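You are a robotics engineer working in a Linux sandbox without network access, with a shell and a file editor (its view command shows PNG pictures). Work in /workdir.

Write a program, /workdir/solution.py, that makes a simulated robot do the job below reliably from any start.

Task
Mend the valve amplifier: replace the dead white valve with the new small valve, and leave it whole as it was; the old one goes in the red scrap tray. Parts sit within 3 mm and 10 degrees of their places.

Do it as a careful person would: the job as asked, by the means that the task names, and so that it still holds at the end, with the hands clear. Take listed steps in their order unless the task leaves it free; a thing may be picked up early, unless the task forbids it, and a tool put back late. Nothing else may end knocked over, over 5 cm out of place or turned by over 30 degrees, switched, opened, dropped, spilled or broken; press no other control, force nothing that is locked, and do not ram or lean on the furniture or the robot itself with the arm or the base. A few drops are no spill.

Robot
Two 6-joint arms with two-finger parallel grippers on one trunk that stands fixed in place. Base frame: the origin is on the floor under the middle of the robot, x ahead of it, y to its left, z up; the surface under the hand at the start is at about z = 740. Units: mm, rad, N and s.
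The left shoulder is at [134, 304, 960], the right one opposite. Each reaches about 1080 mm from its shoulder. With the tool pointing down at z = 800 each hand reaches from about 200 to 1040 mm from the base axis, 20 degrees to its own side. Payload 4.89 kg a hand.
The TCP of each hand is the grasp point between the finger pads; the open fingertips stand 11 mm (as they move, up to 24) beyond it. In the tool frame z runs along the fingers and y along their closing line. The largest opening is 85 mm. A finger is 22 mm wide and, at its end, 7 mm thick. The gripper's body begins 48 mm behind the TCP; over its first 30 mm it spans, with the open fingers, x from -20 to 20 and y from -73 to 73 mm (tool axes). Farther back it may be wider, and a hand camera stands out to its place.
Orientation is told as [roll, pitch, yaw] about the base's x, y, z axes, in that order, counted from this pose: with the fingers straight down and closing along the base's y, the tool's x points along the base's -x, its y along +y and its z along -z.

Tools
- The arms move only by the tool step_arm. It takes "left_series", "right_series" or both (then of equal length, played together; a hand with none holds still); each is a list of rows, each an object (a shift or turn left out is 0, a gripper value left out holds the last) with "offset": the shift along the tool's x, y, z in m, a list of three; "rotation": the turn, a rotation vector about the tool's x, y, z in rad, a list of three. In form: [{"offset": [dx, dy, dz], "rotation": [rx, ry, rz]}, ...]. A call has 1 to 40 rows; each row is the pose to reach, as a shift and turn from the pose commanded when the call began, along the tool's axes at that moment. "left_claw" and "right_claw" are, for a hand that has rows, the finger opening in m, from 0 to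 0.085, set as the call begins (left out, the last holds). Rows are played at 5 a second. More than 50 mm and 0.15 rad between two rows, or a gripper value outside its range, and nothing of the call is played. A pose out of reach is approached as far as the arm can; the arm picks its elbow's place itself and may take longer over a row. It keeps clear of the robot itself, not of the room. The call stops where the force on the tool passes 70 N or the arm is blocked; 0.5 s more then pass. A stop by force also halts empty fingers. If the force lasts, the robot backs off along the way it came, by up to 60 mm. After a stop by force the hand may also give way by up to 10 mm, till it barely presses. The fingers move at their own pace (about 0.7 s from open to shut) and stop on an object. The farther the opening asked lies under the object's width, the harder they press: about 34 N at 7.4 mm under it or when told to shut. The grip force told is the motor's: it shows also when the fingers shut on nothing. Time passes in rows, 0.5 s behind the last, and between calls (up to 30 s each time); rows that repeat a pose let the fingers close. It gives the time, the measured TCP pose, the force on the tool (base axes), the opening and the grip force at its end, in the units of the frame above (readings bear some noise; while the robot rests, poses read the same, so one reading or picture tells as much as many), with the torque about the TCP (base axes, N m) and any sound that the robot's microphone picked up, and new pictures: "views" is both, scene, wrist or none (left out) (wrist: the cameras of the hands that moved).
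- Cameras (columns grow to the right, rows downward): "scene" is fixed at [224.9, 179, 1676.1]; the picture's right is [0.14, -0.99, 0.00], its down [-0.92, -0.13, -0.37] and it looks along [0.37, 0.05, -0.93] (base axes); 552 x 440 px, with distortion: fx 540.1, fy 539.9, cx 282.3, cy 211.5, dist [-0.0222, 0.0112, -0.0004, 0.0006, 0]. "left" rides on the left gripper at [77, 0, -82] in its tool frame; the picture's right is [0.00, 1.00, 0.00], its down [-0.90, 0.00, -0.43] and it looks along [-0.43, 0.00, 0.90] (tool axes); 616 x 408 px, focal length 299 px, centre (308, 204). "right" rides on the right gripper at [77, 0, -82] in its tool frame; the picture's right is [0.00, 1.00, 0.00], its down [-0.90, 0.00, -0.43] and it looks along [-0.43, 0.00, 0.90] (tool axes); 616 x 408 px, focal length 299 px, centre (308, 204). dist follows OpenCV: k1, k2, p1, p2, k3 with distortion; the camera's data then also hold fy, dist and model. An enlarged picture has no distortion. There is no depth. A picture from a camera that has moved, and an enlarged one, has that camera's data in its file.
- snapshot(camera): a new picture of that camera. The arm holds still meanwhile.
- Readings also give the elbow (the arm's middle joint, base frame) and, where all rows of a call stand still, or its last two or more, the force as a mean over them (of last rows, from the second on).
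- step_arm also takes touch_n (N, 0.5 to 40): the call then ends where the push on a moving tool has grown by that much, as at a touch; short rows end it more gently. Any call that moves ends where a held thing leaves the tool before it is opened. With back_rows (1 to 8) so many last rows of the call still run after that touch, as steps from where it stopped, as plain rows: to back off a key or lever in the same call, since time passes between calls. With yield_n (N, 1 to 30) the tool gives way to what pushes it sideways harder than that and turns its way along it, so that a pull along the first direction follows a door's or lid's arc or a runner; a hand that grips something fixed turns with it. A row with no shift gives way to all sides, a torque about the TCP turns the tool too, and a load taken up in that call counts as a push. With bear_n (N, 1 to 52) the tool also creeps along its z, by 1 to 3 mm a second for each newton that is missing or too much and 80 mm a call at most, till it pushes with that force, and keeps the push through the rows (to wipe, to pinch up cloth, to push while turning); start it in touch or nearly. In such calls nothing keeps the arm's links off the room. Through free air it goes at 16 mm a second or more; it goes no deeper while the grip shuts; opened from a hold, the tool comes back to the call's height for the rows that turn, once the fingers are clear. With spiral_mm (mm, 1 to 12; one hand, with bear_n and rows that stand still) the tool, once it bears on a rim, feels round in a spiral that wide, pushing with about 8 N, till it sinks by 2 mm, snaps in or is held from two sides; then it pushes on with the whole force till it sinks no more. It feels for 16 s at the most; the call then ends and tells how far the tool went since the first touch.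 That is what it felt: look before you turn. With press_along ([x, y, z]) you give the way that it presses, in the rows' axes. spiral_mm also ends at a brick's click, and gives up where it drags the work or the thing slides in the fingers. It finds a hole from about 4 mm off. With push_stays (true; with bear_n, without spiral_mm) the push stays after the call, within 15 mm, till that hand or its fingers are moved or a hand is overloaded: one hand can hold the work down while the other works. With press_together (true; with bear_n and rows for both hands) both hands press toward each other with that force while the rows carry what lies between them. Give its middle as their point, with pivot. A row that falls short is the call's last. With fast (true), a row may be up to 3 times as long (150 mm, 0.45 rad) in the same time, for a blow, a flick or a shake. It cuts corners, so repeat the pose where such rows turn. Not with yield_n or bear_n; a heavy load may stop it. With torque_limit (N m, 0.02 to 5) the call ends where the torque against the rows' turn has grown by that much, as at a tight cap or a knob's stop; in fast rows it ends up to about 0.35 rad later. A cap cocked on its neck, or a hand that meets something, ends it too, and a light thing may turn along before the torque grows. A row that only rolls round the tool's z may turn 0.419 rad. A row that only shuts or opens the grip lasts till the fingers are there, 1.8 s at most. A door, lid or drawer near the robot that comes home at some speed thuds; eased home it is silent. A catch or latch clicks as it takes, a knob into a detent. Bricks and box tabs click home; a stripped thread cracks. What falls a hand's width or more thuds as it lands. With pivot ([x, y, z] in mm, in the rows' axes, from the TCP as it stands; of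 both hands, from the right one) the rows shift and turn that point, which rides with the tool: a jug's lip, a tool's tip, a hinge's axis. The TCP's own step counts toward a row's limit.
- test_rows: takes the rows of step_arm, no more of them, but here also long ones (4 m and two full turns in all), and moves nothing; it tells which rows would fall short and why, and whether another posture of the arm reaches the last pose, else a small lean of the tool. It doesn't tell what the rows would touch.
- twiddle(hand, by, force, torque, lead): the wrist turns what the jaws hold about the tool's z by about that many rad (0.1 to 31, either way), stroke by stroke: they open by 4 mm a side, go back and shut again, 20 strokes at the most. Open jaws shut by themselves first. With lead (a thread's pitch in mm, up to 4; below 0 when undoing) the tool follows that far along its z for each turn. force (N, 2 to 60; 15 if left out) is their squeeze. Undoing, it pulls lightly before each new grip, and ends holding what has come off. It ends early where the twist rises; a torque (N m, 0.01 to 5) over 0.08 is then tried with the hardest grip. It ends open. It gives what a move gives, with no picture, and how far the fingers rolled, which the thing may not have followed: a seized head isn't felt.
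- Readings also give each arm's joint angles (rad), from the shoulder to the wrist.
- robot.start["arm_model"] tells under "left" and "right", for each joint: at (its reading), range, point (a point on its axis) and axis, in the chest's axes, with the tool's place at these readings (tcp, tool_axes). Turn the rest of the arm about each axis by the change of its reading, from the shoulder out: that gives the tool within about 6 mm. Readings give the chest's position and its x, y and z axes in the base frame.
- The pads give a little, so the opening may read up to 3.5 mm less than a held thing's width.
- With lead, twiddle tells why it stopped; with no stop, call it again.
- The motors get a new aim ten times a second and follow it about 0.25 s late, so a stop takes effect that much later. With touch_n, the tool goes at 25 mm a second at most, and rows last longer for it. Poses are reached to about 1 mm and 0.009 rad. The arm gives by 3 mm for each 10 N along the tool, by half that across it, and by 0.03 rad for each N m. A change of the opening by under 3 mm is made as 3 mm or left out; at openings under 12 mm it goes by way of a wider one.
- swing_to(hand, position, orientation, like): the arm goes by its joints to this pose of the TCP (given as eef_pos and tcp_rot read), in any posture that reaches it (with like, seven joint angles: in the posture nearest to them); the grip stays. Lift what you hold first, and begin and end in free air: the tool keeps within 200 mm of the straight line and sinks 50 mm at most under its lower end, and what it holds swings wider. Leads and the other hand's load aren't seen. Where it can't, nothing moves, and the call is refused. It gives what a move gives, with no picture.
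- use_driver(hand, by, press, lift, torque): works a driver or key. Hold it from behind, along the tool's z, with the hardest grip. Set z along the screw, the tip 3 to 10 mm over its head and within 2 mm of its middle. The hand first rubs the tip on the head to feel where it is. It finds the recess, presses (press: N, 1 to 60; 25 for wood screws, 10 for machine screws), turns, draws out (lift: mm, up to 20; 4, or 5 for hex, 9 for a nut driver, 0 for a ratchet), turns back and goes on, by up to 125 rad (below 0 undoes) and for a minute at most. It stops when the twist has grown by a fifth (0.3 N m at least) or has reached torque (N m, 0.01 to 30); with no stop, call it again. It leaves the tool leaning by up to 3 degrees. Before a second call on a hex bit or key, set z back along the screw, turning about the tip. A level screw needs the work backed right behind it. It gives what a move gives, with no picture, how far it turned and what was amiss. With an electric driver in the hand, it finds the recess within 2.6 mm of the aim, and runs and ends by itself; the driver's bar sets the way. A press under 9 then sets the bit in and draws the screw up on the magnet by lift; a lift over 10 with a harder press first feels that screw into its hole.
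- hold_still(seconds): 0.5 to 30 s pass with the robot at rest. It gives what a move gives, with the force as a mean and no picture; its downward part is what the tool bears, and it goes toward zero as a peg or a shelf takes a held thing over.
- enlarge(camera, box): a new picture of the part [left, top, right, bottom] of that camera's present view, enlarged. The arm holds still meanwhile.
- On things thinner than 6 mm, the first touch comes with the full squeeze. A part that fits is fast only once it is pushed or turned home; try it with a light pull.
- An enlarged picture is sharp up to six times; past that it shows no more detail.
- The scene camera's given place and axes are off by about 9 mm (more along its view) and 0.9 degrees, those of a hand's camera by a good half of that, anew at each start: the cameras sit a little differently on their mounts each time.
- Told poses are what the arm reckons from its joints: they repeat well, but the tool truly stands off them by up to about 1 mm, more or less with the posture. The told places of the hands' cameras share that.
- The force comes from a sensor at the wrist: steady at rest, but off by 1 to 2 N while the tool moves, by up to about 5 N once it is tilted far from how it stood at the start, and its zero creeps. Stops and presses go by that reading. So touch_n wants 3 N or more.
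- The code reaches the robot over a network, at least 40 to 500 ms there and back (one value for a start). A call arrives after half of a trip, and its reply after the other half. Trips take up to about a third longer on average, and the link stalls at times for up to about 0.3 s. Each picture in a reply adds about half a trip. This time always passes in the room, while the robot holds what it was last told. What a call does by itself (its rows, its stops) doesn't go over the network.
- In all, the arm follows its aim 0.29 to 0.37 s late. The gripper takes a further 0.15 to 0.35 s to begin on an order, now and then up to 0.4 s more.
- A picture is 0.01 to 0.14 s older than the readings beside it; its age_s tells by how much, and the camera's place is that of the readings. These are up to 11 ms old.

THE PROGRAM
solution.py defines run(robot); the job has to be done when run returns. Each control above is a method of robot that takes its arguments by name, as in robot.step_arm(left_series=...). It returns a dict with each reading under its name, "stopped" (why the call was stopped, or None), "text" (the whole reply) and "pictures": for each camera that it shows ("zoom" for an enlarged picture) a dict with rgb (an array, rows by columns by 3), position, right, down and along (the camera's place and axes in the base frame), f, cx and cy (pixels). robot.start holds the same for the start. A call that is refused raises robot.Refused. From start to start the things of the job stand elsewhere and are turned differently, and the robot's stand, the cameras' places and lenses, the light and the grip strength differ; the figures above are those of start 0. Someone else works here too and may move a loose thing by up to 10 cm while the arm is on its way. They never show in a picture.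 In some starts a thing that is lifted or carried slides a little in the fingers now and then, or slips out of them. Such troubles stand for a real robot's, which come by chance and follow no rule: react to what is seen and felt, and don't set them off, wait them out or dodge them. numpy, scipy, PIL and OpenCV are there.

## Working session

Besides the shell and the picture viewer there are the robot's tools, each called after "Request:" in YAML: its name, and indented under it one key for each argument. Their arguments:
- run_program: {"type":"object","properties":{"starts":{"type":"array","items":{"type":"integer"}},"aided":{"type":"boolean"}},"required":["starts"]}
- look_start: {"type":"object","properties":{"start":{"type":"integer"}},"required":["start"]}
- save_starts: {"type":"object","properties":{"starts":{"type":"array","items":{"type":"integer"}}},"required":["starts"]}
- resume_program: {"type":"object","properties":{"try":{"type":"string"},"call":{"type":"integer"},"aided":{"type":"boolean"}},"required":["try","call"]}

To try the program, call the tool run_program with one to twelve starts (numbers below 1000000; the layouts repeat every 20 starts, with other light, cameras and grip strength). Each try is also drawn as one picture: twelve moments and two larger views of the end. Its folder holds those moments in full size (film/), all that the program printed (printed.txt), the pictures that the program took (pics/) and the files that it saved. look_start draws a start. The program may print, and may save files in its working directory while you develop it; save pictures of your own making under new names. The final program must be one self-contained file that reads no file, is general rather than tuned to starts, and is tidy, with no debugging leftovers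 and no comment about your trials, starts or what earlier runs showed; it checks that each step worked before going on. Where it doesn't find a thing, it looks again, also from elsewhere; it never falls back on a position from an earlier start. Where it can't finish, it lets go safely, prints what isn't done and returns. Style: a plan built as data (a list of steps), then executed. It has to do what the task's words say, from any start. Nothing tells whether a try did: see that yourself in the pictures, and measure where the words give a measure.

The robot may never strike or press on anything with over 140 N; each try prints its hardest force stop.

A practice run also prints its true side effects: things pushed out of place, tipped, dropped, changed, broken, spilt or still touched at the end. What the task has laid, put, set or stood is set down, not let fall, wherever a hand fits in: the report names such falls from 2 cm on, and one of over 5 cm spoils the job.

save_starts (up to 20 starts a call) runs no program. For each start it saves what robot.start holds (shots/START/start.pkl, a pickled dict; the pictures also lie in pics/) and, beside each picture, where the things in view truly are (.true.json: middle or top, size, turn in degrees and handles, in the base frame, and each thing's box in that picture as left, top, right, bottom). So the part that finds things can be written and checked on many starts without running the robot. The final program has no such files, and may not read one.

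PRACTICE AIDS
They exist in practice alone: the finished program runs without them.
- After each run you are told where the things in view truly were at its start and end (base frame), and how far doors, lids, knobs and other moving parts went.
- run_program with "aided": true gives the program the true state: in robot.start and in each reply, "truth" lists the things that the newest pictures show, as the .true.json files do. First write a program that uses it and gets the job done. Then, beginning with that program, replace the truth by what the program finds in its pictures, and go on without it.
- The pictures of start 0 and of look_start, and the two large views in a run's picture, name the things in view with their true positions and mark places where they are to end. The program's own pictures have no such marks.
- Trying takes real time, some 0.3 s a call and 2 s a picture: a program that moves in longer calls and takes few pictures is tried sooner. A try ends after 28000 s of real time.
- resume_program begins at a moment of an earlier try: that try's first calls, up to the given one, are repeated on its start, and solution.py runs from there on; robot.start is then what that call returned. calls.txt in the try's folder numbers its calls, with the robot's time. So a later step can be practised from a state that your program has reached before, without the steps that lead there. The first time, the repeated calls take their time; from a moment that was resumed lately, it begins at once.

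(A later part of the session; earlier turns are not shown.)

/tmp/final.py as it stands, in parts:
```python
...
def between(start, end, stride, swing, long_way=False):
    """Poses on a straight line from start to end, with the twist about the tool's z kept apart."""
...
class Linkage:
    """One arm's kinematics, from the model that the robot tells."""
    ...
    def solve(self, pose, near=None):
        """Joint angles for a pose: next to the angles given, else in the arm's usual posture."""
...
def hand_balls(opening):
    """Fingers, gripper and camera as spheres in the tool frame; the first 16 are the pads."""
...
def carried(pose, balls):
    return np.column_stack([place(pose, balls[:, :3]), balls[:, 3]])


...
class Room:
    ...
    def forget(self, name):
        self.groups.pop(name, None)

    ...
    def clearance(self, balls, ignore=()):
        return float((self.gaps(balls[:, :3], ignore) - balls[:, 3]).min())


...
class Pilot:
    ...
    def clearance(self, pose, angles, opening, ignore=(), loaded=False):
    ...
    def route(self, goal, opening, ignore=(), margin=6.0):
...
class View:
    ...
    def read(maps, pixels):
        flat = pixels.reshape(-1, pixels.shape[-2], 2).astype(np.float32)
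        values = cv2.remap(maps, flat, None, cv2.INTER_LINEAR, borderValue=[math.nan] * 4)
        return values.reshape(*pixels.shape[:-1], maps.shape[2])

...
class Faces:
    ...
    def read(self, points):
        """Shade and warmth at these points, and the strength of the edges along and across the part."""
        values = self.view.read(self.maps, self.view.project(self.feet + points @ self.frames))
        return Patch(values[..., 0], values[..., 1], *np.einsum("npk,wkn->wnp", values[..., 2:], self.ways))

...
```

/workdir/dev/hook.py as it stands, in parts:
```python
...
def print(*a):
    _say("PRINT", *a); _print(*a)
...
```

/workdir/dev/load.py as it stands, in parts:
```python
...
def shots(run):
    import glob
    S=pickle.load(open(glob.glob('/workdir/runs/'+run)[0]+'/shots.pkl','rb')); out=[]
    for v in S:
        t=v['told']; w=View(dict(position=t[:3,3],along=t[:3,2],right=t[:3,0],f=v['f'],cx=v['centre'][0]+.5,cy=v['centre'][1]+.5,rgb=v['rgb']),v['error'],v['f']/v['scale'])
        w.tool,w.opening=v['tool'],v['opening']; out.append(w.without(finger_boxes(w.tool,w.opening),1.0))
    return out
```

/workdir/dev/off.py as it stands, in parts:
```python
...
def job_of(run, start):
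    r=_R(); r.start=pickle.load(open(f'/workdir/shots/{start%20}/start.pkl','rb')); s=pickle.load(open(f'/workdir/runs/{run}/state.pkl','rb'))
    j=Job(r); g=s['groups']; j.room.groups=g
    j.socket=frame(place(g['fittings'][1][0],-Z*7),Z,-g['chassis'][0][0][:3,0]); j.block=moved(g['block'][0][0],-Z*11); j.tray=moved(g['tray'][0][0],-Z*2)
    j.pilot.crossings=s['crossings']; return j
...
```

```bash
cd /workdir; cat dev/p3_job.py | sed -n 400,780p
```

```text
                shift = 32 * unit(min((pose[:3, 3] - balls[:, :3]) * [1, 1, 0], key=np.linalg.norm))
                tools = [moved(attitude(bearing(shift) + turn), (*pose[:2, 3], face + PAD_TIP)) for turn in circle(4)]
                self.slide([(0.0, tool, shift) for tool in tools], name)
                return find()
        return self.drag(part)

    def slide(self, strokes, name):
        """Bear with the fingertips on a thing and slide it, by the best stroke (cost, tool pose, shift)."""
        options = [Option(cost, [backed(tool, 30), tool, *(moved(tool, shift * t - Z * 3) for t in (0.5, 1))], shift)
                   for cost, tool, shift in strokes]
        best = self.pilot.reach(options, STRADDLE, [name], STRADDLE + 8)
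        self.arm.line(backed(best.poses[1], -6), 1.5, touch_n=4)
        landed = np.linalg.norm((self.arm.pose - best.poses[1])[:3, 3]) < 8
        if landed:
            self.arm.line(moved(self.arm.aim, best.note), 4.0, bear_n=5, press_along=self.arm.downward)
        self.arm.line(backed(self.arm.aim, 40), 5.0)
        return best.note * landed

    def drag(self, part):
        """Straddle a part that the open hand can't get at, bear on it and draw it out into the open."""
        kind, ignore, strokes = part.kind, (part.name, "table"), []
        cramped = min(self.room.clearance(part_balls(kind, part.pose), ignore), 0)
        for way, distance in itertools.product(circle(12) + bearing(part.pose[:3, 2]), (40, 70, 100, 130, 160)):
            shift = heading(way) * distance
            passes = [self.room.clearance(part_balls(kind, moved(part.pose, shift * t)), ignore)
                      for t in np.linspace(0.1, 1, 10)]
            end = middle(kind, part.pose) + shift
            upheld = self.room.gaps(end[None], (part.name,))[0] < kind.girth + 25 and end[0] > self.near(-190, 0)[0]
            if upheld and min(passes) > cramped - 6 and passes[-1] > cramped + 10:
                toll = distance / 100 - min(passes[-1], 40) / 10
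                strokes += [(cost + toll + self.dice.random(), part.pose @ grip, shift)
                            for cost, grip in straddles(kind)]
        self.note(part, "lying", moved(part.pose, self.slide(strokes, part.name)))

    def take(self, part, places):
        """Get a part that is lying about or lost into the hand, unless it is found to be well placed."""
        for _ in range(5):
            last = part.pose if part.where == "lost" else None
            if part.where in ("lost", "lying"):
                self.find(part)
            if part.where != "lying":
                return
            self.pick_up(part, places, last is not None and apart(last, part.pose) < 4)
        if part.where == "lying":
            raise Trouble("the %s lies awkwardly" % part.name)

    def take_by_top(self, part):
        """Get a part into the fingers from above, with the camera on the side of its x axis."""
        if part.where == "hand" and self.held_by_top():
            return
        self.stand_up(part)
        if part.kind is VALVE:
            self.find(part)
        if part.where == "lying":
            raise Trouble("the %s does not stand" % part.name)
        lift = 100 if part is self.can and part.where != "standing" else 30
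        grip = self.approach(part, top_grips(part.kind), lift)
        score, pose, view = self.sight(part, part.pose)
        if part is self.can and upside_down(view, pose):
            self.turn_over(part)
            raise Trouble("the can stood upside down")
        if score < 0.35:
            raise self.lose(part, "is not where it was")
        if part is self.can:
            self.note(part, part.where, pose)
        self.grasp(part, grip, lift)

    def take_by_side(self, part, places):
        """Take an upright part so that it can be laid at one of these places."""
        self.grasp(part, self.approach(part, grips_round(part.kind, LEANS), 25, self.sequel(part, places)), 25)

    def turn_over(self, part):
        """Lay down a part that stands on its head, so that it can be picked up the right way round."""
        self.take_by_side(part, self.rests(part))
        self.note_grip(part, rigid(Z * part.kind.length, X * math.pi) @ self.grip)
        self.lay_better(self.stands(part))

    # ---- putting down

    def carry(self, places, hover, ignore=(), sequel=None):
        """Bring the held part over the best of these places, anew if it has swung; return that place."""
        for _ in range(3):
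            grip = self.grip
            pose = self.pilot.reach(self.placings(places, grip, hover), None, ignore, self.held.gape - 6, sequel).note
            self.inspect()
            if np.linalg.norm(turn_of(inverse(grip) @ self.grip)) < 0.15:
                break
        return pose

    def lay_better(self, places):
        """Lay the held part on the bench so that it can be taken anew for one of these places."""
        part, then = self.held, self.sequel(self.held, places)

        def retaking(pose):
            grips = [(cost, grip) for cost, grip in side_grips(part.kind, LEANS) if grip[2, 0] < 0]
            best = self.pilot.choose(self.takings(frame(pose[:3, 3], pose[:3, 2], Z), grips, 40), part.gape, (), then)
            return best.cost if best else 5.0

        self.set_down(self.carry(self.rests(part), 55, (), retaking), "lying")

    def deliver(self, places, hover):
        """Carry the held part; if it is held too awkwardly for these places, lay it down to take it anew."""
        with contextlib.suppress(NoRoom):
            pose = self.carry(places, hover)
            if self.grip_seen or self.held_by_top():
                return pose
        self.lay_better(places)
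        raise Trouble("the part was held awkwardly")

    def feel_down(self, goal, beyond):
        """Go down to goal and on, slowly at the end. Returns how far short of goal it touched, or None."""
        slow = moved(goal, Z * 4)
        rows = between(self.arm.aim, slow, 4.0, 0.05) + between(slow, moved(goal, -Z * beyond), 1.3, 0.05)
        return float((self.arm.pose - goal)[2, 3]) if self.arm.play(rows, touch_n=5) else None

    def press(self, force, rows, **options):
        self.arm.play([self.arm.aim] * rows, bear_n=force, press_along=self.arm.downward, **options)

    def feel_in(self, goal, beyond, hole=True):
        """Like feel_down, but where the held part lands on a rim, feel round for the hole."""
        short = self.feel_down(goal, beyond)
        if hole and short is not None and 6 < short < 20:
            self.press(6, 3, spiral_mm=4)
            short = float((self.arm.pose - goal)[2, 3])
        return short

    def set_down(self, pose, where):
        """The held part hangs over its place: lower it till it rests there, and let go."""
        part, goal = self.held, pose @ self.grip
        self.arm.line(moved(goal, Z * max(20.0, (self.arm.aim - goal)[2, 3])), rest=1)
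        short = self.feel_in(goal, 12.0, part.kind is VALVE and where == "standing")
        if short is None or short > 8 and where != "lying":
            self.arm.line(moved(self.arm.aim, Z * 25), 10.0)
            raise Trouble("the %s found no footing" % part.name)
        if short > 8:
            self.press(8, 5)  # one end is down first: this swings it level between the pads
        self.release(where, pose)

    def release(self, where, pose):
        part = self.held
        self.arm.fingers(part.gape - 6)
        self.note(part, where, pose)
        self.arm.line(backed(self.arm.aim, 55), 10.0, rest=1)

    def stand_up(self, part):
        """Get a part that is lying, lost or in the hand to stand."""
        self.take(part, self.stands(part))
        if part.where != "hand":
            return
        now = bearing(self.held_pose()[:3, 0])
        pose = self.deliver([(cost + 0.2 * abs(wrap(bearing(pose[:3, 0]) - now)), pose)
                             for cost, pose in self.stands(part)], 35)
        if part.kind is VALVE:
            self.check_place(BLOCK, self.block, "block", self.find_block)
        self.set_down(pose, "standing")
        score, pose, _ = self.sight(part, pose)
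        if score < 0.35:
            raise self.lose(part, "does not stand")
        if part is self.can:
            self.note(part, "standing", pose)

    def check_place(self, template, pose, name, find):
        """With the hand over the tray or the block, see that it is still there."""
        seen = self.glance(template, pose, [name])
        if seen.score < 0.3 or apart(seen.pose, pose) > 9:
            find()
            raise Trouble("the %s is not where it was" % name)

    def push_home(self, part):
        """The held part hangs over the socket: lower it, feel it in and press till it clicks."""
        self.arm.heard = ""
        for twist in degrees(0, 5, -5) if part.kind is VALVE else [0.0]:
            seated = self.seat(part) @ spin(twist) @ self.grip
            self.arm.line(moved(seated, Z * 20), 5.0, rest=1)
            if (self.feel_in(seated, 5.0) or 0) < 6:
                break
        else:
            self.arm.line(moved(seated, Z * 30), 4.0)
            raise Trouble("the %s does not go in" % part.name)
        self.press(30, 6)
        if not self.clicked():
            self.press(42, 6)
        self.release("socket", self.seat(part))
        if not self.clicked():
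            self.note(part, "loose")
            raise Trouble("the %s has not clicked home" % part.name)

    def clicked(self):
        heard = self.arm.heard
        return max(heard.rfind("snap"), heard.rfind("click")) > heard.rfind("pop")

    def let_go(self):
        """Put whatever is in the hand on the bench, as gently as may be."""
        ways = [(self.stands, "standing"), (self.rests, "lying")]
        for places, where in ways if self.held is self.can else reversed(ways):
            with contextlib.suppress(*self.mishaps):
                if self.held:
                    self.set_down(self.carry(places(self.held), 55), where)
        with contextlib.suppress(*self.mishaps):
            if self.held:
                self.feel_down(moved(self.arm.aim, -Z * 4), self.arm.aim[2, 3] - TABLE)
                self.release("lost", None)


class Job(Handler):
    """The steps of the repair. Each takes up from whatever state a failed try has left."""

    def __init__(self, robot):
        super().__init__(robot)
        self.spare = Arm(robot, "right")

    def survey(self):
        self.spare.line(moved(attitude(0), (420, -350, 1100)), 45, 0.14)
        self.room.put("unseen", np.eye(4), [((900, 200, TABLE), (600, 600, 265), 0)])
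        for x, y in ((680, 170), (800, 170), (560, 170), (680, 0), (680, 300)):
            around = np.array([x, y, TABLE])
            self.eyes.visit(around, 470, pitch=0.25)
            self.overviews = [self.eyes.shoot(around)]
            found = search(self.overviews, standing_can(DECK), around, 280, 4)
            if found.score > 0.55:
                break
        else:
            raise Trouble("the blue can is not to be seen")
        self.note_socket(found.pose @ spin(math.pi))
        for x, y in ((90, -90), (40, 250)):
            self.eyes.visit(self.near(x, y), 430)
            self.overviews.append(self.eyes.shoot(self.near(x, y)))
        wall = search([self.masked(self.overviews[-1])], WALL, self.near(0, 500), (0, 220), 4, 0, 0.1)
        if wall.score > 0.4:
            self.room.put("wall", wall.pose, [((0, 500, 0), (2000, 500, 2000), 0)])
        self.room.forget("unseen")

    def calibrate(self):
        views, target = [], self.near(0, 0, DECK + 60)
        for yaw, pitch, distance, aside in (
                (1.5, 0, 175, (0, 0)), (0.4, 0.1, 230, (0.65, -0.1)), (0, -0.1, 300, (0, -0.3)),
                (-0.4, 0.1, 230, (-0.65, -0.1)), (-1.5, 0, 175, (0, 0)), (0, 0, 175, (0, 0))):
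            self.eyes.visit(target, distance, yaw, pitch, aside)
            views.append(self.eyes.shoot(target, 65))
        found = calibrate(views, self.seat(self.can))
        if found.score < 0.6:
            self.eyes.error[:] = 0
            raise Trouble("the views of the can do not agree")
        self.note_socket(found.pose)

    def find_things(self):
        def views():
            return [self.masked(view, ["leaflet"]) for view in self.overviews]

        block = search(views()[2:], BLOCK, self.near(0, 300), (250, 170))
        tray = search(views()[1:2], TRAY, self.near(0, -190), (250, 150))
        if block.score > BLOCK.least:
            self.note_block(block.pose)
        if tray.score > TRAY.least:
            self.note_tray(tray.pose)
        leaflet = search(views(), LEAFLET, self.near(220, 60), (100, 200), 8, 0, 0.3)
        self.room.put("leaflet", leaflet.pose, LEAFLET_SHEET)
        if self.block is None:
            self.find_block()
        if self.tray is None:
            self.find_tray()
        self.find(self.new)

    def remove_can(self):
        can = self.can
        if can.where == "lost":
            self.find(can)
        if can.where not in ("lying", "hand") and can.pose[2, 3] > TABLE + 20:
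            self.take_by_top(can)
        self.stand_up(can)

    def read_key(self):
        found = self.study(self.old, self.seat(self.old), (180, 210, 150, 300, 60), (1, 1, 1))
        if not found or not found.score:
            raise Trouble("the dead valve's stripe is not to be seen")
        self.note_socket(frame(self.socket[:3, 3], Z, found.pose[:3, 0]))
        self.room.forget("unseen")

    def scrap_old(self):
        old = self.old
        if old.where != "hand":
            self.find_tray()
        self.take(old, self.beds())
        if old.where not in ("hand", "tray"):
            self.take_by_side(old, self.beds())
        if old.where == "hand":
            pose = self.deliver(self.beds(), 45)
            self.check_place(TRAY, self.tray, "tray", self.find_tray)
            self.set_down(pose, "tray")
        self.find(old)
        if old.where != "tray":
            raise Trouble("the dead valve is not in the tray")

    def stand_new(self):
        self.stand_up(self.new)

    def fit_new(self):
        new = self.new
        self.take_by_top(new)
        self.carry([(0.0, self.seat(new))], 30)
        hover = moved(self.seat(new), Z * 20)
        for _ in range(3):
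            found = stripe(self.inspect(), self.held_pose())
            if found.score < 0.35:
                self.stand_up(new)
                raise Trouble("the new valve's stripe is not to be seen")
            self.note_grip(new, inverse(found.pose) @ self.arm.pose)
            if np.abs(place(self.held_pose(), ring(16, 0)) - place(hover, ring(16, 0)))[:, :2].max() < 0.5:
                break
            self.carry([(0.0, self.seat(new))], 20)
        self.push_home(new)
        self.find(new)
        off = inverse(self.seat(new)) @ new.pose
        if np.linalg.norm(off[:3, 3]) > 4 or abs(bearing(off[:3, 0])) > math.radians(8):
            raise Trouble("the new valve does not sit in its place")
        self.note(new, "socket", self.seat(new))

    def fit_can(self):
        can = self.can
        self.take_by_top(can)
        if apart(self.held_pose(), self.socket) > 8 or self.held_pose()[2, 3] > DECK + 80:
            self.carry([(0.0, self.seat(can))], 105, (self.new.name,))
            self.arm.line(moved(self.seat(can) @ self.grip, Z * 96), rest=1)
            if self.arm.line(moved(self.seat(can) @ self.grip, Z * 22), 5.0, rest=2, touch_n=6):
                self.arm.line(moved(self.arm.aim, Z * (DECK + 105 - self.held_pose()[2, 3])), 10.0)
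                raise Trouble("the can does not go over the valve")
        self.inspect()
        self.push_home(can)
        self.eyes.visit(self.near(0, 0, DECK + 60), 200, pitch=-0.2)
        score, pose, _ = self.sight(can, self.seat(can), (1, 1, 3))
        if score < 0.5 or np.linalg.norm((pose - self.socket)[:3, 3]) > 4:
            raise self.lose(can, "does not sit in its place")

    def draw_back(self):
        self.pilot.reach([Option(cost, [moved(attitude(0), self.near(x, y, DECK + 250))])
                          for cost, (x, y) in enumerate(((-200, 220), (-140, 220), (-140, 120), (-100, 0)))])


Step = namedtuple("Step", "name action tries")

PLAN = [
    Step("survey the bench", Job.survey, 3),
    Step("find the socket", Job.calibrate, 3),
    Step("find the tray, the block and the new valve", Job.find_things, 3),
    Step("take the can off and stand it aside", Job.remove_can, 10),
    Step("find the way round that the socket is keyed", Job.read_key, 2),
    Step("lay the dead valve in the red tray", Job.scrap_old, 10),
    Step("see where the block is now", Job.find_block, 2),
    Step("stand the new valve in its block", Job.stand_new, 10),
    Step("push the new valve home", Job.fit_new, 10),
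    Step("put the can back on", Job.fit_can, 10),
    Step("see that the dead valve is still in the tray", Job.scrap_old, 4),
    Step("draw the hand back", Job.draw_back, 2),
]


def run(robot):
    job = Job(robot)
    for number, step in enumerate(PLAN):
        for failures in range(step.tries):
            try:
                step.action(job)
                break
            except job.mishaps as mishap:
                print("%s: %s" % (step.name, mishap))
            if failures % 3 == 2:
                job.let_go()
        else:
            job.let_go()
            print("Not done: " + "; ".join(left.name for left in PLAN[number:]))
            return
    print("The valve is replaced.")
```

```bash
cd /workdir; cat dev/hook.py; ls runs/033_start236; W=220 dev/lg 033_start236 22 32; sed -n 26,30p runs/033_start236/calls.txt | cut -c1-600
```

```text
# ---- development only
import pickle as _pk, traceback as _tb, time as _time
_log = open("log.txt", "w"); _shots = []; _truth = {}; _now = [0.0]; _calls = [0]
np.set_printoptions(precision=1, suppress=True, linewidth=200)
_print = print
def _say(*a):
    _print("[%3d %5.1f]" % (_calls[0], _now[0]), *a, file=_log, flush=True)
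def print(*a):
    _say("PRINT", *a); _print(*a)
def _pp(p):
    return "%s z%s x%s" % (p[:3, 3], np.round(p[:3, 2] * 100).astype(int), np.round(p[:3, 0] * 100).astype(int))
class _Robot:
    def __init__(s, r): s._r = r; s.start = r.start; s.Refused = r.Refused; s._t(r.start)
    def _t(s, rep):
        for t in rep.get("truth", []) or []:
            if t["name"] in ("new small valve", "dead white valve", "blue shielding can", "valve block", "red scrap tray", "valve amplifier chassis"):
                v = (t["centre"], t["yaw"], t["tilt"])
                if _truth.get(t["name"]) != v: _say("   truth", t["name"], *v)
                _truth[t["name"]] = v
            elif "centre" in t:
                k = (t["name"], round((t["centre"][1] - 7) / 30)); v = (t["centre"], t["yaw"], t["tilt"])
                if _truth.setdefault(k, v) != v: _say("   MOVED", t["name"], *_truth[k], "->", *v)
                _truth[k] = v
    def __getattr__(s, n):
        f = getattr(s._r, n)
        def g(**k):
            _calls[0] += 1
            rep = f(**k); _now[0] = rep.get("t", _now[0])
            if n == "step_arm":
                rows = k.get("left_series") or k.get("right_series")
                _say("  arm", len(rows), {a: b for a, b in k.items() if "series" not in a and a != "press_along"}, rep["left_eef_pos"], rep["left_tcp_rot"], "F", rep["left_ft_force"], "o", rep["left_opening"], rep["stopped"] or "", rep.get("heard", ""))
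            s._t(rep)
            return rep
        return g
_shoot = Eyes.shoot
def _shoot2(self, *a, **k):
    v = _shoot(self, *a, **k); v.n = len(_shots); v.marks = []
    _shots.append(dict(rgb=v.rgb.astype(np.uint8), told=v.told, error=v.mount_error, f=v.focal, centre=v.centre, scale=v.scale, tool=self.arm.pose, opening=self.arm.opening,
                       marks=v.marks, call=_calls[0], blind=np.packbits(np.isnan(v.soft[..., 0]))))
    return v
Eyes.shoot = _shoot2
_search, _align, _stripe, _calibrate = search, align, stripe, calibrate
def search(views, t, *a, **k):
    f = _search(views, t, *a, **k)
    _say("  search", [v.n for v in views], list(t.probes)[0], "%.2f" % f.score, place(f.pose, t.centre), "%.0f" % math.degrees(t.yaw_of(f.pose)))
    for v in views: v.marks.append(("s", f.score, v.project(place(f.pose, np.vstack(list(t.probes.values()))))))
    return f
def align(vs, drum, *a, **k):
    f = _align(vs, drum, *a, **k)
    _say("  align", vs[0].n, "%.2f" % f.score, _pp(f.pose))
    for v in vs: v.marks.append(("a", f.score, outline(v, drum, f.pose)[1]))
    return f
_hunt = hunt
def hunt(vs, kind, *a):
    f = _hunt(vs, kind, *a)
    _say("  hunt", [v.n for v in vs], "%.2f" % f.score, "mid", middle(kind, f.pose), np.round(100 * f.pose[:3, 2]), "w %.2f" % whiteness(vs, f.pose))
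    for v in vs: v.marks.append(("s", f.score, np.vstack([outline(v, kind.drum, f.pose)[1], v.project(place(f.pose, np.outer(range(0, 87, 6), Z)))])))
    return f
_pinpoint = pinpoint
def pinpoint(v, t, *a):
    f = _pinpoint(v, t, *a)
    _say("  pinpoint", v.n, list(t.probes)[0], "%.2f" % f.score, place(f.pose, t.centre))
    return f
def stripe(v, pose):
    f = _stripe(v, pose)
    _say("  stripe", v.n, "%.2f" % f.score, "%.1f" % math.degrees(bearing(f.pose[:3, 0])))
    v.marks.append(("t", f.score, v.project(place(f.pose, lattice([16], [0], range(16, 36, 3))))))
    return f
def calibrate(views, can):
    f = _calibrate(views, can); e = views[0].mount_error
    _say("  calibrate %.2f" % f.score, _pp(f.pose), e[:3], np.degrees(e[3:]))
    return f
def _wrap(cls, name):
    f = getattr(cls, name)
    def g(self, *a, **k):
        t0 = _time.process_time(); r = f(self, *a, **k)
        if name == "reach": _say(" reach cost %.2f" % r.cost, _pp(r.poses[0]), "cpu %.1f" % (_time.process_time() - t0))
        if name == "note_grip": _say(" held", a[0].name, "in tool", _pp(inverse(a[1])))
        if name == "note" and a[1] != "hand": _say(" note", a[0].name, a[1], "" if a[0].pose is None else "mid %s z%s" % (middle(a[0].kind, a[0].pose), np.round(100 * a[0].pose[:3, 2])))
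        return r
    setattr(cls, name, g)
_wrap(Pilot, "reach"); _wrap(Bench, "note_grip"); _wrap(Bench, "note")
def _named(step):
    def act(job):
        _say("STEP", step.name); _jobs[:] = [job]; return step.action(job)
    return step._replace(action=act)
_jobs = []
PLAN = [_named(s) for s in PLAN]
_run = run
def run(robot):
    try:
        _run(_Robot(robot))
    except Exception:
        _say(_tb.format_exc()); raise
    finally:
        _pk.dump(_shots, open("shots.pkl", "wb"))
        if _jobs: _pk.dump(dict(groups=_jobs[0].room.groups, angles=_jobs[0].arm.angles, aim=_jobs[0].arm.aim, load=_jobs[0].pilot.load, crossings=_jobs[0].pilot.crossings), open("state.pkl", "wb"))
calls.txt
film
film.png
log.txt
pics
printed.txt
shots.pkl
solution.py
state.pkl
22 reach cost 0.52 [602.3 441. 873.4] z[12 32 -94] x[-34 -88 -34]
24 reach cost 1.94 [573.7 464.1 874.5] z[21 35 -91] x[-97 20 -15]
26 reach cost 0.89 [645.7 454.3 881.2] z[-32 39 -87] x[-94 0 34]
27 hunt [10, 11, 12] 0.65 mid [627.9 505.7 758.2] [13. -99. -2.] w 0.29
27 align 10 0.77 [623.4 548.2 757.6] z[13 -99 -1] x[0 -1 100]
27 note new valve lying mid [628.8 505.5 757.4] z[13. -99. -1.]
27 STEP take the can off and stand it aside
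28 arm 14 {'left_claw': 0.057} [624.2, 115.5, 918.1] [0.004, 0, -0.001] F [0.5, -0.4, -0.2] o 57.1 pop
28 reach cost 0.04 [624.9 115.8 918. ] z[0 0 -100] x[-100 0 0]
29 align 13 0.91 [625.1 115.7 794.5] z[0 0 100] x[-100 0 0]
29 note can socket mid [625.1 115.7 840.5] z[0. 0. 100.]
32 held can in tool [-0.6 0. 68.3] z[1 0 -100] x[100 0 1]
26 58.0 s step_arm
27 58.5 s enlarge
28 65.6 s step_arm
29 66.1 s enlarge
30 67.9 s step_arm
```

```bash
cd /workdir; cat > /tmp/t30.py <<'E'
exec(open('/workdir/dev/off.py').read())
run=sys.argv[1]; st=int(run.split('start')[1])
S=pickle.load(open(f'/workdir/runs/{run}/shots.pkl','rb'))
j=job_of(run,st)
call=int(sys.argv[2])
s=[s for s in S if s['call']<call][-1]; e=[s for s in S if s['call']>call][0]
print(s['call'],e['call'])
tool=s['tool']; goal=e['tool']
j.room.forget('new valve'); j.room.forget('dead valve')
j.arm.aim=tool; a=j.arm.linkage.solve(tool)
r=dict(j.arm.reading); q=np.array(r['left_joint angles']); q[Linkage.JOINTS]=a; r['left_joint angles']=q; j.arm.reading=r
poses=j.pilot.route(goal,85)
print(tool[:3,3], j.socket[:3,3])
prev=tool
ig=[k for k in j.room.groups if k!='fittings']
for p in poses:
    cs=[]
    for pp in between(prev,p,8,0.03):
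        cs.append(j.room.clearance(carried(pp,hand_balls(85)),ig))
    print(p[:3,3],p[:3,2],np.round(cs,1)); prev=p
E
python /tmp/t30.py 033_start236 28; python /tmp/t30.py 031_start228 28;python /tmp/t30.py 027_start216 28; python /tmp/t30.py 035_start262 125; cat shots/16/pics/*scene*.true.json | python -c "
import json,sys
d=json.load(sys.stdin)
for t in (d if isinstance(d,list) else d['things']): print(t)"
```

```text
27 29
[645.9 454.4 881.2] [624.89 115.78 795.  ]
[610.96 452.36 899.65] [-0.31  0.39 -0.87] [54.9 57.7 57.5 58.  59.2]
[576.02 450.32 918.1 ] [-0.31  0.39 -0.87] [61.  63.4 66.4 69.9 73.9]
[576.02 450.32 918.1 ] [-0.31  0.39 -0.87] [73.9]
[581.37 413.12 918.1 ] [-0.28  0.35 -0.89] [68.1 62.6 57.3 52.4 47.8]
[586.73 375.92 918.1 ] [-0.25  0.31 -0.92] [43.6 40.  36.9 34.5 31.2]
[592.08 338.71 918.1 ] [-0.21  0.27 -0.94] [26.6 22.  17.6 13.9 11.5]
[597.43 301.51 918.1 ] [-0.18  0.22 -0.96] [10.7 11.7 14.3 18.2 15.8]
[602.79 264.31 918.1 ] [-0.14  0.18 -0.97] [10.8  6.9  4.7  4.5  6.4]
[608.14 227.11 918.1 ] [-0.11  0.14 -0.98] [10.  14.  13.3 14.3 16.6]
[613.49 189.9  918.1 ] [-0.07  0.09 -0.99] [20.2 19.8 15.2 11.6  9.4]
[618.85 152.7  918.1 ] [-0.04  0.05 -1.  ] [ 8.9 10.1 12.9 17.  21.9]
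[624.2 115.5 918.1] [ 0.  0. -1.] [27.6 33.6 40.  46.7 53.5]
[624.2 115.5 918.1] [ 0.  0. -1.] [53.5]
27 29
[769.5 432.7 909.1] [825.12 115.43 795.  ]
[776.44 393.05 910.21] [-0.3   0.18 -0.94] [62.7 58.2 54.  50.1 46.6 43.4]
[783.38 353.4  911.33] [-0.26  0.15 -0.95] [40.7 37.3 33.1 29.  25.2 21.5]
[790.31 313.75 912.44] [-0.22  0.13 -0.97] [18.5 16.4 15.5 15.7 17.1 19.5]
[797.25 274.1  913.55] [-0.17  0.1  -0.98] [22.  17.1 13.   9.7  7.6  6.9]
[804.19 234.45 914.66] [-0.13  0.08 -0.99] [ 7.7 10.  11.   9.3  9.  10.1]
[811.12 194.8  915.77] [-0.09  0.05 -0.99] [12.4 15.8 18.5 13.9 10.   7.1]
[818.06 155.15 916.89] [-0.05  0.03 -1.  ] [ 5.6  5.5  7.1  9.9 13.8 18.4]
[825.  115.5 918. ] [-0.  0. -1.] [23.5 29.  34.8 40.8 46.9 53.1]
[825.  115.5 918. ] [-0.  0. -1.] [53.1]
27 29
[644.9 457.9 876.8] [625.99 115.63 795.  ]
[609.97 455.65 897.55] [-0.32  0.39 -0.87] [56.2 59.3 60.  60.1 60.8 61.9]
[575.05 453.4  918.3 ] [-0.32  0.39 -0.87] [63.4 65.4 67.8 70.6 73.8 77.3]
[575.05 453.4  918.3 ] [-0.32  0.39 -0.87] [77.3]
[580.64 415.81 918.3 ] [-0.29  0.35 -0.89] [71.4 65.7 60.2 55.1 50.4]
[586.24 378.22 918.3 ] [-0.25  0.31 -0.92] [46.  42.1 38.8 36.2 33.6]
[591.83 340.63 918.3 ] [-0.22  0.26 -0.94] [29.  24.3 19.9 15.8 13. ]
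[597.43 303.04 918.3 ] [-0.18  0.22 -0.96] [11.8 12.2 14.4 17.9 17.7]
[603.02 265.45 918.3 ] [-0.15  0.18 -0.97] [12.5  8.3  5.7  5.1  6.6]
[608.62 227.87 918.3 ] [-0.11  0.13 -0.98] [10.  14.3 13.4 14.1 16.3]
[614.21 190.28 918.3 ] [-0.08  0.09 -0.99] [19.7 20.3 15.5 11.8  9.5]
[619.81 152.69 918.3 ] [-0.04  0.04 -1.  ] [ 8.8 10.  12.7 16.8 21.8]
[625.4 115.1 918.3] [-0. -0. -1.] [27.5 33.6 40.1 46.8 53.7]
[625.4 115.1 918.3] [-0. -0. -1.] [53.7]
124 126
[754.5  13.3 895.4] [725.11 214.89 795.  ]
[724.3   30.99 895.4 ] [-0.34  0.   -0.94] [75.5 77.  79.  81.4 84.2]
[694.1   48.68 895.4 ] [-0.34  0.   -0.94] [ 87.4  90.9  94.8  98.9 103. ]
[694.1   48.68 895.4 ] [-0.34  0.   -0.94] [103.]
[690.02  90.11 895.4 ] [-0.34  0.   -0.94] [102.  101.3 101.1  98.5  96.3  94.4]
[685.95 131.54 895.4 ] [-0.34  0.   -0.94] [92.  88.4 85.1 82.2 79.8 77.9]
[681.88 172.97 895.4 ] [-0.34  0.   -0.94] [76.5 75.7 75.5 75.7 75.9 76.1]
[677.81 214.39 895.4 ] [-0.34  0.   -0.94] [75.7 70.2 64.8 59.7 54.9 50.3]
[673.73 255.82 895.4 ] [-0.34  0.   -0.94] [46.  42.2 38.8 36.  32.6 29.3]
[669.66 297.25 895.4 ] [-0.34  0.   -0.94] [26.8 25.  24.2 24.4 25.4 27.4]
[665.59 338.68 895.4 ] [-0.34  0.   -0.94] [30.1 33.6 33.2 31.1 29.8 29.4]
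[661.52 380.11 895.4 ] [-0.34  0.   -0.94] [29.9 31.2 33.3 33.6 33.  33.1]
[657.44 421.54 895.4 ] [-0.34  0.   -0.94] [34.1 35.9 38.3 41.4 41.4 39.7]
[653.37 462.97 895.4 ] [-0.34  0.   -0.94] [38.7 38.4 38.8 40.  41.9 44.4]
[649.3 504.4 895.4] [-0.34  0.   -0.94] [46.1 48.4 51.2 54.4 58.  62. ]
[649.3 504.4 895.4] [-0.34  0.   -0.94] [62.]
[649.3 504.4 875.9] [-0.34  0.   -0.94] [58.6 55.5 52.9]
[649.3 504.4 875.9] [-0.34  0.   -0.94] [52.9]
{'name': 'big power valve', 'centre': [625.0, 232.0, 848.0], 'size': [38.0, 38.0, 104.0], 'yaw': -90.0, 'tilt': 0, 'foot_top_z': [796.0, 900.0], 'box': [279, 180, 303, 226]}
{'name': 'big power valve', 'centre': [625.0, 292.0, 848.0], 'size': [38.0, 38.0, 104.0], 'yaw': -90.0, 'tilt': 0, 'foot_top_z': [796.0, 900.0], 'box': [253, 161, 276, 206]}
{'name': 'new small valve', 'centre': [629.0, 505.0, 756.0], 'size': [32.0, 32.0, 86.0], 'yaw': -4.0, 'tilt': 92, 'foot_top_z': [735.0, 776.0], 'box': [173, 141, 210, 170]}
{'name': 'blue shielding can', 'centre': [625.0, 115.0, 841.0], 'size': [41.0, 41.0, 92.0], 'yaw': -90.0, 'tilt': 0, 'foot_top_z': [795.0, 887.0], 'box': [329, 224, 360, 274]}
{'name': 'dead white valve', 'centre': [625.0, 115.0, 839.0], 'size': [32.0, 32.0, 86.0], 'yaw': -90.0, 'tilt': 0, 'foot_top_z': [796.0, 882.0], 'box': [338, 230, 355, 241]}
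{'name': 'scrap tray', 'top': [641.0, -76.0, 744.0], 'size': [84.0, 124.0], 'yaw': -85.0}
{'name': 'valve block', 'centre': [672.0, 398.0, 751.0], 'size': [60.0, 60.0, 22.0], 'yaw': -54.0, 'tilt': 0, 'foot_top_z': [740.0, 762.0], 'box': [226, 157, 261, 189]}
{'name': 'valve amplifier chassis', 'centre': [656.0, 170.0, 803.0], 'size': [340.0, 184.0, 127.0], 'yaw': -90.0, 'tilt': 0, 'foot_top_z': [740.0, 867.0], 'box': [229, 138, 406, 326]}
{'name': 'red scrap tray', 'centre': [641.0, -76.0, 756.0], 'size': [90.0, 130.0, 32.0], 'yaw': -85.0, 'tilt': 0, 'foot_top_z': [740.0, 772.0], 'box': [393, 340, 404, 366]}
{'name': 'red jack plug', 'centre': [594.0, -211.0, 747.0], 'size': [14.0, 14.0, 70.0], 'yaw': 179.0, 'tilt': 90, 'foot_top_z': [739.0, 755.0], 'box': [479, 414, 513, 440]}
{'name': 'yellow jack plug', 'centre': [638.0, -193.0, 747.0], 'size': [14.0, 14.0, 70.0], 'yaw': 179.0, 'tilt': 90, 'foot_top_z': [739.0, 755.0]}
```

```bash
cd /workdir; W=200 dev/lg 035_start262 116 128; echo; W=200 dev/lg 028_start218 48 62; grep -n "def visit" -A32 dev/p2_vision.py
```

```text
116 arm 24 {'touch_n': 5} [713.6, 9.9, 770.9] [0.002, 0.713, -2.987] F [-1.5, 1.4, 2.4] o 28.8 stopped in row 18 (left hand): TOUCH
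116 truth dead [733, 13, 760] 100.0 91
117 truth dead [732, 20, 760] 101.0 92
117 note dead valve tray mid [733. 13.4 760. ] z[-99. -15. 0.]
118 truth dead [731, 21, 760] 101.0 92
118 note dead valve lost mid [733. 13.4 760. ] z[-99. -15. 0.]
119 reach cost 0.42 [716.3 -29.8 889.2] z[5 14 -99] x[-36 -92 -15]
121 reach cost 0.26 [716. 56.5 889.2] z[5 -14 -99] x[-36 92 -15]
123 reach cost 0.12 [754.3 13.2 895.6] z[-34 0 -94] x[-94 0 34]
124 hunt [47, 48, 49] 0.85 mid [731.4 20.9 760.9] [-98. -20. -2.] w 0.64
124 align 47 0.72 [773.3 28.9 760.6] z[-98 -19 3] x[3 1 100]
124 note dead valve tray mid [731.1 20.5 761.8] z[-98. -19. 3.]
124 STEP see where the block is now
125 arm 16 {'left_claw': 0.085} [649.3, 504.4, 875.9] [0, 0.352, -0.002] F [-0.1, -0.9, -0.1] o 85.3 pop
125 MOVED big power valve [725, 332, 848] -90.0 0 -> [725, 332, 849] -91.0 0
125 reach cost 0.11 [648.9 504.7 875.6] z[-34 0 -94] x[-94 0 34]
126 search [50] hole 0.65 [628.1 504.8 740. ] 4
126 align 50 0.92 [627.4 504.9 740. ] z[0 0 100] x[100 9 0]
126 search [50] hole 0.65 [628.2 504.9 740. ] 4
126 align 50 0.92 [627.4 504.8 740. ] z[0 0 100] x[99 10 0]
126 pinpoint 50 hole 0.95 [627.4 504.9 740. ]
126 STEP stand the new valve in its block
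126 note new valve lost mid [882.8 557.7 756.3] z[92. 39. 1.]
127 reach cost 0.13 [866.2 514.5 885.5] z[5 14 -99] x[-36 -92 -15]

48 align 20 0.91 [375.5 160.6 740.3] z[0 0 100] x[-100 0 0]
48 note can standing mid [375.5 160.6 786.3] z[0. 0. 100.]
48 STEP find the way round that the socket is keyed
49 reach cost 0.02 [511.3 115. 891. ] z[25 0 -97] x[-97 0 -25]
50 align 21 0.92 [526.3 115.3 797.1] z[0 0 100] x[-100 0 0]
50 stripe 21 1.17 179.7
50 note dead valve socket mid [525.5 115.1 839. ] z[0. 0. 100.]
50 STEP lay the dead valve in the red tray
51 reach cost 0.13 [665.1 -69.5 875.5] z[-34 0 -94] x[-94 0 34]
52 search [22] floor 0.85 [643.9 -69.8 740. ] 2
52 search [22] floor 0.85 [644. -69.8 740. ] 2
52 pinpoint 22 floor 0.85 [644. -69.8 740. ]
53 arm 27 {'left_claw': 0.048} [467.9, 115.8, 887.4] [0.002, 0.995, -3.14] F [-0.9, 3.7, -1.6] o 48.3 pop
53 truth dead [525, 115, 840] -93.0 0
53 reach cost 2.17 [468. 115.4 887.4] z[84 0 -54] x[54 0 84]
56 held dead valve in tool [-45.3 0. 43. ] z[84 0 -54] x[-54 1 -84]
57 align 23 0.72 [525.2 115. 796.1] z[-1 0 100] x[-100 0 -1]
57 held dead valve in tool [-45.4 -0.1 42.7] z[83 0 -56] x[-56 1 -83]
58 truth dead [525, 115, 865] -93.0 0
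59 align 24 0.75 [525.3 114.9 821.3] z[-1 0 100] x[-100 0 -1]
59 held dead valve in tool [-44.7 0.1 42.3] z[83 0 -56] x[-56 1 -83]
60 truth dead [643, -69, 804] 92.0 91
60 reach cost 1.88 [626.3 -70.6 815.2] z[56 2 -83] x[-83 -3 -56]
61 truth dead [644, -70, 804] 92.0 91
61 align 25 0.67 [690.6 -67.6 806.2] z[-100 -4 -1] x[-1 0 100]
61 held dead valve in tool [-48.2 -0.1 43.3] z[83 0 -55] x[-55 1 -83]
62 search [26] floor 0.72 [639.7 -69.8 740. ] 1
62 search [26] floor 0.72 [639.5 -69.8 740. ] 1
62 pinpoint 26 floor 0.72 [639.7 -69.8 740. ]
505:    def visit(self, target, distance, yaw=0.0, pitch=0.35, aside=(0.0, 0.0), bulk=70):
506-        """Bring target before the camera, aside from the middle of the picture by these slopes.
507-
508-        Nothing known should be in the line of sight, but for what lies within bulk of the target.
509-        """
510-        loaded, options = len(self.pilot.load) > 0, []
511-        asides = [(-0.55, -0.25), (0.55, -0.25)] if loaded else [aside]
512-        for turn, nod, roll, farther, slopes in itertools.product(
513-                (0, 0.5, -0.5, 1, -1, 2, -2), (0, -0.2, -0.4, -0.65), (0, 0.2, -0.2, 0.4), (1, 1.3), asides):
514-            tool = attitude(yaw + turn, pitch + nod, roll)
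515-            camera = tool @ self.mount
516-            ray = camera[:3, :3] @ unit(np.r_[slopes, 1.0])
517-            pose = moved(tool, target - farther * distance * ray - camera[:3, 3])
518-            options.append(Option(abs(turn) + 2 * (abs(nod) + abs(roll)) + 4 * (farther - 1), [pose], ray))
519-
520-        def hidden(ray):
521-            gaps = self.room.gaps(target - np.outer(np.arange(bulk, distance, 15), ray), ("unseen",))
522-            return 3.0 * np.clip(1 - gaps.min() / 14, 0, 1)
523-
524-        self.pilot.reach(options, None if loaded else FULLY_OPEN, sequel=hidden)
```

```bash
cd /workdir; rm -rf /tmp/dev_bak7; cp -r dev /tmp/dev_bak7; cat dev/ed.py; grep -n "route(\|\.clearance(.*True\|loaded" dev/p*.py dev/mock.py dev/hook.py; cat dev/mk; cat dev/mock.py
```

```text
def edit(path,*pairs):
    path='/workdir/dev/'+path; s=open(path).read()
    for a,b in zip(pairs[::2],pairs[1::2]):
        assert s.count(a)==1,(s.count(a),a)
        s=s.replace(a,b)
    open(path,'w').write(s)
dev/p1_motion.py:365:    def clearance(self, pose, angles, opening, ignore=(), loaded=False):
dev/p1_motion.py:366:        hand = carried(pose, np.vstack([hand_balls(opening), self.load]) if loaded else hand_balls(opening))
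dev/p1_motion.py:419:    def route(self, goal, opening, ignore=(), margin=6.0):
dev/p1_motion.py:423:        ends = [(pose, self.clearance(pose, angles, opening, ignore, True)[0] - 1)
dev/p1_motion.py:435:                if angles is None or self.clearance(pose, angles, opening, ignore, True)[0] < needed(pose):
dev/p1_motion.py:464:            poses = self.route(best.poses[0], max(self.arm.opening, claw or 0))
dev/p2_vision.py:510:        loaded, options = len(self.pilot.load) > 0, []
dev/p2_vision.py:511:        asides = [(-0.55, -0.25), (0.55, -0.25)] if loaded else [aside]
dev/p2_vision.py:524:        self.pilot.reach(options, None if loaded else FULLY_OPEN, sequel=hidden)
#!/bin/bash
cd /workdir; (python dev/mock.py $1 $3 > /tmp/a.txt 2>&1 &  python dev/mock.py $2 $3 > /tmp/b.txt 2>&1; wait); cat /tmp/a.txt /tmp/b.txt | cut -c1-${W:-330}
"""planning-only test: python dev/mock.py layouts(0-19 | r100-140) [slip_prob]"""
import sys,pickle,time,types,random,traceback,os
os.environ['OMP_NUM_THREADS']='1'; os.environ['OPENBLAS_NUM_THREADS']='1'
sys.path.insert(0,'/workdir/dev')
from layouts import layouts
for _f in ('p1_motion','p2_vision','p3_job'): exec(compile(open(f'/workdir/dev/{_f}.py').read(),_f,'exec'))
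np.set_printoptions(precision=1,suppress=True,linewidth=170)
out=[]; _print=print
def print(*a):
    s=' '.join(map(str,a))
    if not s.startswith(('short','pushed','can ','after')): out.append(s)
if os.environ.get('SPOT'): CAN_SPOT,SPARE_SPOT=eval(os.environ['SPOT'])
class Refused(Exception): pass
class Bot:
    Refused=Refused
    def __init__(s,start): s.start=start; s.r=dict(start); s.calls=0; s.job=None
    def step_arm(s,left_series=None,right_series=None,left_claw=None,**o):
        s.calls+=1; r=s.r=dict(s.r,stopped=None,heard='snap' if 'bear_n' in o else '')
        if not left_series: return r
        arm=s.job.arm; a=arm.angles; T=arm.aim
        for row in left_series:
            P=arm.aim@rigid(np.array(row['offset'])*1000,row['rotation'])
            d=inverse(T)@P; assert np.linalg.norm(d[:3,3])<50 and np.linalg.norm(turn_of(d))<0.15
            b=arm.linkage.solve(P,a)
            if b is None: out.append('!ik'); break
            a,T=b,P
        r['left_eef_pos']=T[:3,3]; r['left_tcp_rot']=Rotation.from_matrix(T[:3,:3]*[-1,1,-1]).as_euler('xyz')
        j=np.zeros(7); j[Linkage.JOINTS]=a; r['left_joint angles']=j
        if left_claw is not None:
            c=round(left_claw*1000,3); r['left_opening']={19:28.5,30:40.3}.get(c,c)
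        job=s.job
        if job.held and left_claw is None and not o and rng.random()<SLIP and job.held_pose()[2,3]>770: job.drop(); r['left_opening']=19
        return r
class V:
    def __init__(s,pose): s.pose=pose
    def without(s,*a): return s
    def means(s,p): return Look(*np.zeros((4,1)))
def shoot(self,*a,**k): return V(self.arm.pose@self.mount)
Eyes.shoot=shoot
def kind_of(t):
    k=list(t.probes)[0]; return {'rim':'can','body':'can','base':'valve','hole':'block','floor':'tray','left_foot':'leaflet','bench':'wall'}[k]
def search(views,t,centre,reach,*a,**k):
    kd=kind_of(t); W=JOB.W
    for n in {'valve':['new valve','dead valve']}.get(kd,[kd]):
        P=W[n]
        if kd in('leaflet','wall'): return Find(.9,P)
        if kd=='valve' and n in JOB.room.groups and len(JOB.cur)and n not in JOB.cur: continue
        if kd in ('valve','can') and (JOB.held and JOB.held.name==n or abs(P[2,2]-t.laid(0)[2,2])>.5 or abs(P[2,3]-t.laid(0)[2,3])>3): continue
        if np.all(np.abs(place(P,t.centre)[:2]-centre[:2])<=np.array(reach)+3): return Find(.95,P if abs(P[2,2])>.5 else frame(P[:3,3],P[:3,2],Z))
    return Find(0.,moved(t.laid(0),[*centre[:2],0]))
def pinpoint(view,t,pose,reach): return search([view],t,place(pose,t.centre),reach)
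def hunt(views,kind,centre,reach,gaps):
    P=JOB.W[JOB.cur[0]]; m=middle(kind,P); ax=P[:3,2]*(-1 if kind is CAN and P[2,2]<0 else 1)
    ok=np.all(np.abs(m-centre)[:2]<=np.array(reach)+3) and gaps(m[None])[0]>kind.girth-6
    return Find(.9*ok,frame(m-ax*kind.length/2,ax,Z if abs(ax[2])<.97 else -X))
def align_free(views,drum,pose): return Find(.9,pose)
def whiteness(views,pose): return .4
def calibrate(views,can): return Find(.9,can)
def stripe(view,pose):
    if JOB.held: P=JOB.arm.pose@JOB.inside
    else: P=min((JOB.W[n] for n in('new valve','dead valve')),key=lambda p:apart(p,pose))
    return Find(float(abs(bearing(place(inverse(P),view.pose[:3,3])))<1.15),P)
def upside_down(view,pose): return JOB.W['can'][2,2]<-.9
class Mock(Job):
    def remove_can(s):
        super().remove_can()
        if os.environ.get('FLIP'): s.W['can']=s.W['can']@rigid(Z*92,X*math.pi)
    def turn_over(s,part): s.log.append('TURN'); super().turn_over(part)
    cur=()
    def find(s,part): s.cur=[part.name]; super().find(part); s.cur=()
    def sight(s,part,pose,play=None):
        P=s.W[part.name]; ok=abs(P[2,2])>.9 and apart(P,pose)<6
        if pose[2,2]<.9: return (.9*(np.linalg.norm(middle(part.kind,P)-middle(part.kind,pose))<6),pose,s.eyes.shoot())
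        return (0.9*ok,frame(P[:3,3],Z,pose[:3,0]) if ok else pose,s.eyes.shoot())
    def inspect(s,*a): s.grip_seen=True; return s.eyes.shoot()
    def note_grip(s,part,grip):
        if s.held is None: s.inside=inverse(grip)@inverse(part.pose)@s.W[part.name]; s.log.append('%s%d/%d'%(part.name[0],round(math.degrees(math.asin(-grip[2,2]))),s.cost))
        super().note_grip(part,grip)
    def lift(s,h): s.arm.line(moved(s.arm.aim,Z*h))
    def feel_down(s,goal,beyond): s.arm.line(goal); return 0.
    def release(s,where,pose):
        s.W[s.held.name]=s.arm.pose@s.inside; super().release(where,pose)
    def drag(s,part):
        a=part.pose; s.log.append('DRAG'); super().drag(part); s.W[part.name]=moved(s.W[part.name],(part.pose-a)[:3,3]); s.log.append(str((part.pose-a)[:2,3]))
    def drop(s):
        part=s.held; m=middle(part.kind,s.held_pose()); s.log.append('DROP')
        for _ in range(99):
            x,y=m[:2]+[rng.gauss(0,30),rng.gauss(0,30)]; yaw=rng.uniform(-3,3)
            l=place(inverse(s.socket),(x,y,0)); fl=DECK if abs(-l[0]-38)<85 and abs(-l[1]-55)<170 else TABLE
            P=lying(part.kind,x,y,yaw,fl)@spin(rng.randrange(4)*math.pi/2) if part.kind is VALVE or rng.random()<.5 else rigid((x,y,fl))
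            if s.room.clearance(part_balls(part.kind,moved(P,Z*14)),('table',))>0: break
        s.W[part.name]=P; s.log.append(str(place(inverse(s.socket),middle(part.kind,P))*[-1,-1,1]))
PLAN[3]=PLAN[3]._replace(action=Mock.remove_can)
_reach=Pilot.reach
def reach(self,*a,**k):
    r=_reach(self,*a,**k); JOB.cost=r.cost; return r
Pilot.reach=reach
def world(n):
    L=layouts(); T=L[n%20]; g=lambda k:(np.array(T[k][0],float),math.radians(T[k][1]))
    S=g('blue shielding can')[0]; W={}; side=rng.choice((-1,1))*math.pi/2
    b,by=g('valve block'); t,ty=g('red scrap tray') if 'red scrap tray' in T else g('scrap tray'); v,vy=g('new small valve'); l,ly=g('valve leaflet') if 'valve leaflet' in T else (S+[290,60,0],-1.57); vy-=math.radians(78)
    if n>=20:
        S2=np.array([rng.uniform(525,825),rng.uniform(115,215),0]); l=l+S2-S; S=S2
        t=S+[rng.uniform(-100,126),rng.uniform(-200,-180),0]; b=S+[rng.uniform(-80,130),rng.uniform(279,331),0]
        while True:
            v=S+[rng.uniform(-200,110),rng.uniform(150,400),0]; vy=rng.uniform(-3.2,3.2)
            r=Room(); r.put('c',rigid((*S[:2],0)),CHASSIS+FITTINGS); r.put('b',rigid((*b[:2],TABLE),Z*by),[((0,0,11),(30,30,11),0)])
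            if r.clearance(part_balls(VALVE,lying(VALVE,*v[:2],vy)),('table',))>8: break
    W['can']=rigid((*S[:2],DECK)); W['dead valve']=rigid((*S[:2],DECK+1),Z*math.pi); W['new valve']=lying(VALVE,*v[:2],vy)@spin(side)
    W['block']=rigid((*b[:2],TABLE),Z*by); W['tray']=rigid((*t[:2],TABLE),Z*(ty+math.pi/2)); W['wall']=rigid((S[0],S[1]+rng.uniform(471,486),TABLE))
    W['leaflet']=moved(LEAFLET.laid(ly+math.pi/2),(l[0]-66,l[1],0))
    return W,'S%s v%s %.0f b%s'%(S[:2].round(),(v-S)[:2].round(),math.degrees(vy),(b-S)[:2].round())
if __name__=='__main__':
    SLIP=float(sys.argv[2]) if len(sys.argv)>2 else 0
    ns=[n for a in sys.argv[1].split(',') for n in range(int(a.split('-')[0]),int(a.split('-')[-1])+1)]
    _Job=Job
    for n in ns:
        rng=random.Random(n); out.clear(); t0=time.process_time()
        bot=Bot(pickle.load(open(f'/workdir/shots/{n%20}/start.pkl','rb'))); JOB=bot.job=Mock(bot); JOB.W,desc=world(n); JOB.log=[]
        Job=lambda r:JOB
        try: run(bot)
        except Exception: out.append(traceback.format_exc()[-700:])
        msgs=[m for i,m in enumerate(out) if m not in out[:i]]
        ok=out[-1]=='The valve is replaced.'
        if not ok or len(msgs)>1 or os.environ.get('V'): _print(n,'ok' if ok else 'FAIL',desc,'calls',bot.calls,'cpu %.0f'%(time.process_time()-t0),' '.join(JOB.log),[m.split(': ')[-1][:70] if 'Not done' not in m and 'Error' not in m else m[-500 if 'Error' in m else 0:][:500 if 'Error' in m else 40] for m in msgs if 'replaced' not in m],flush=True)
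```

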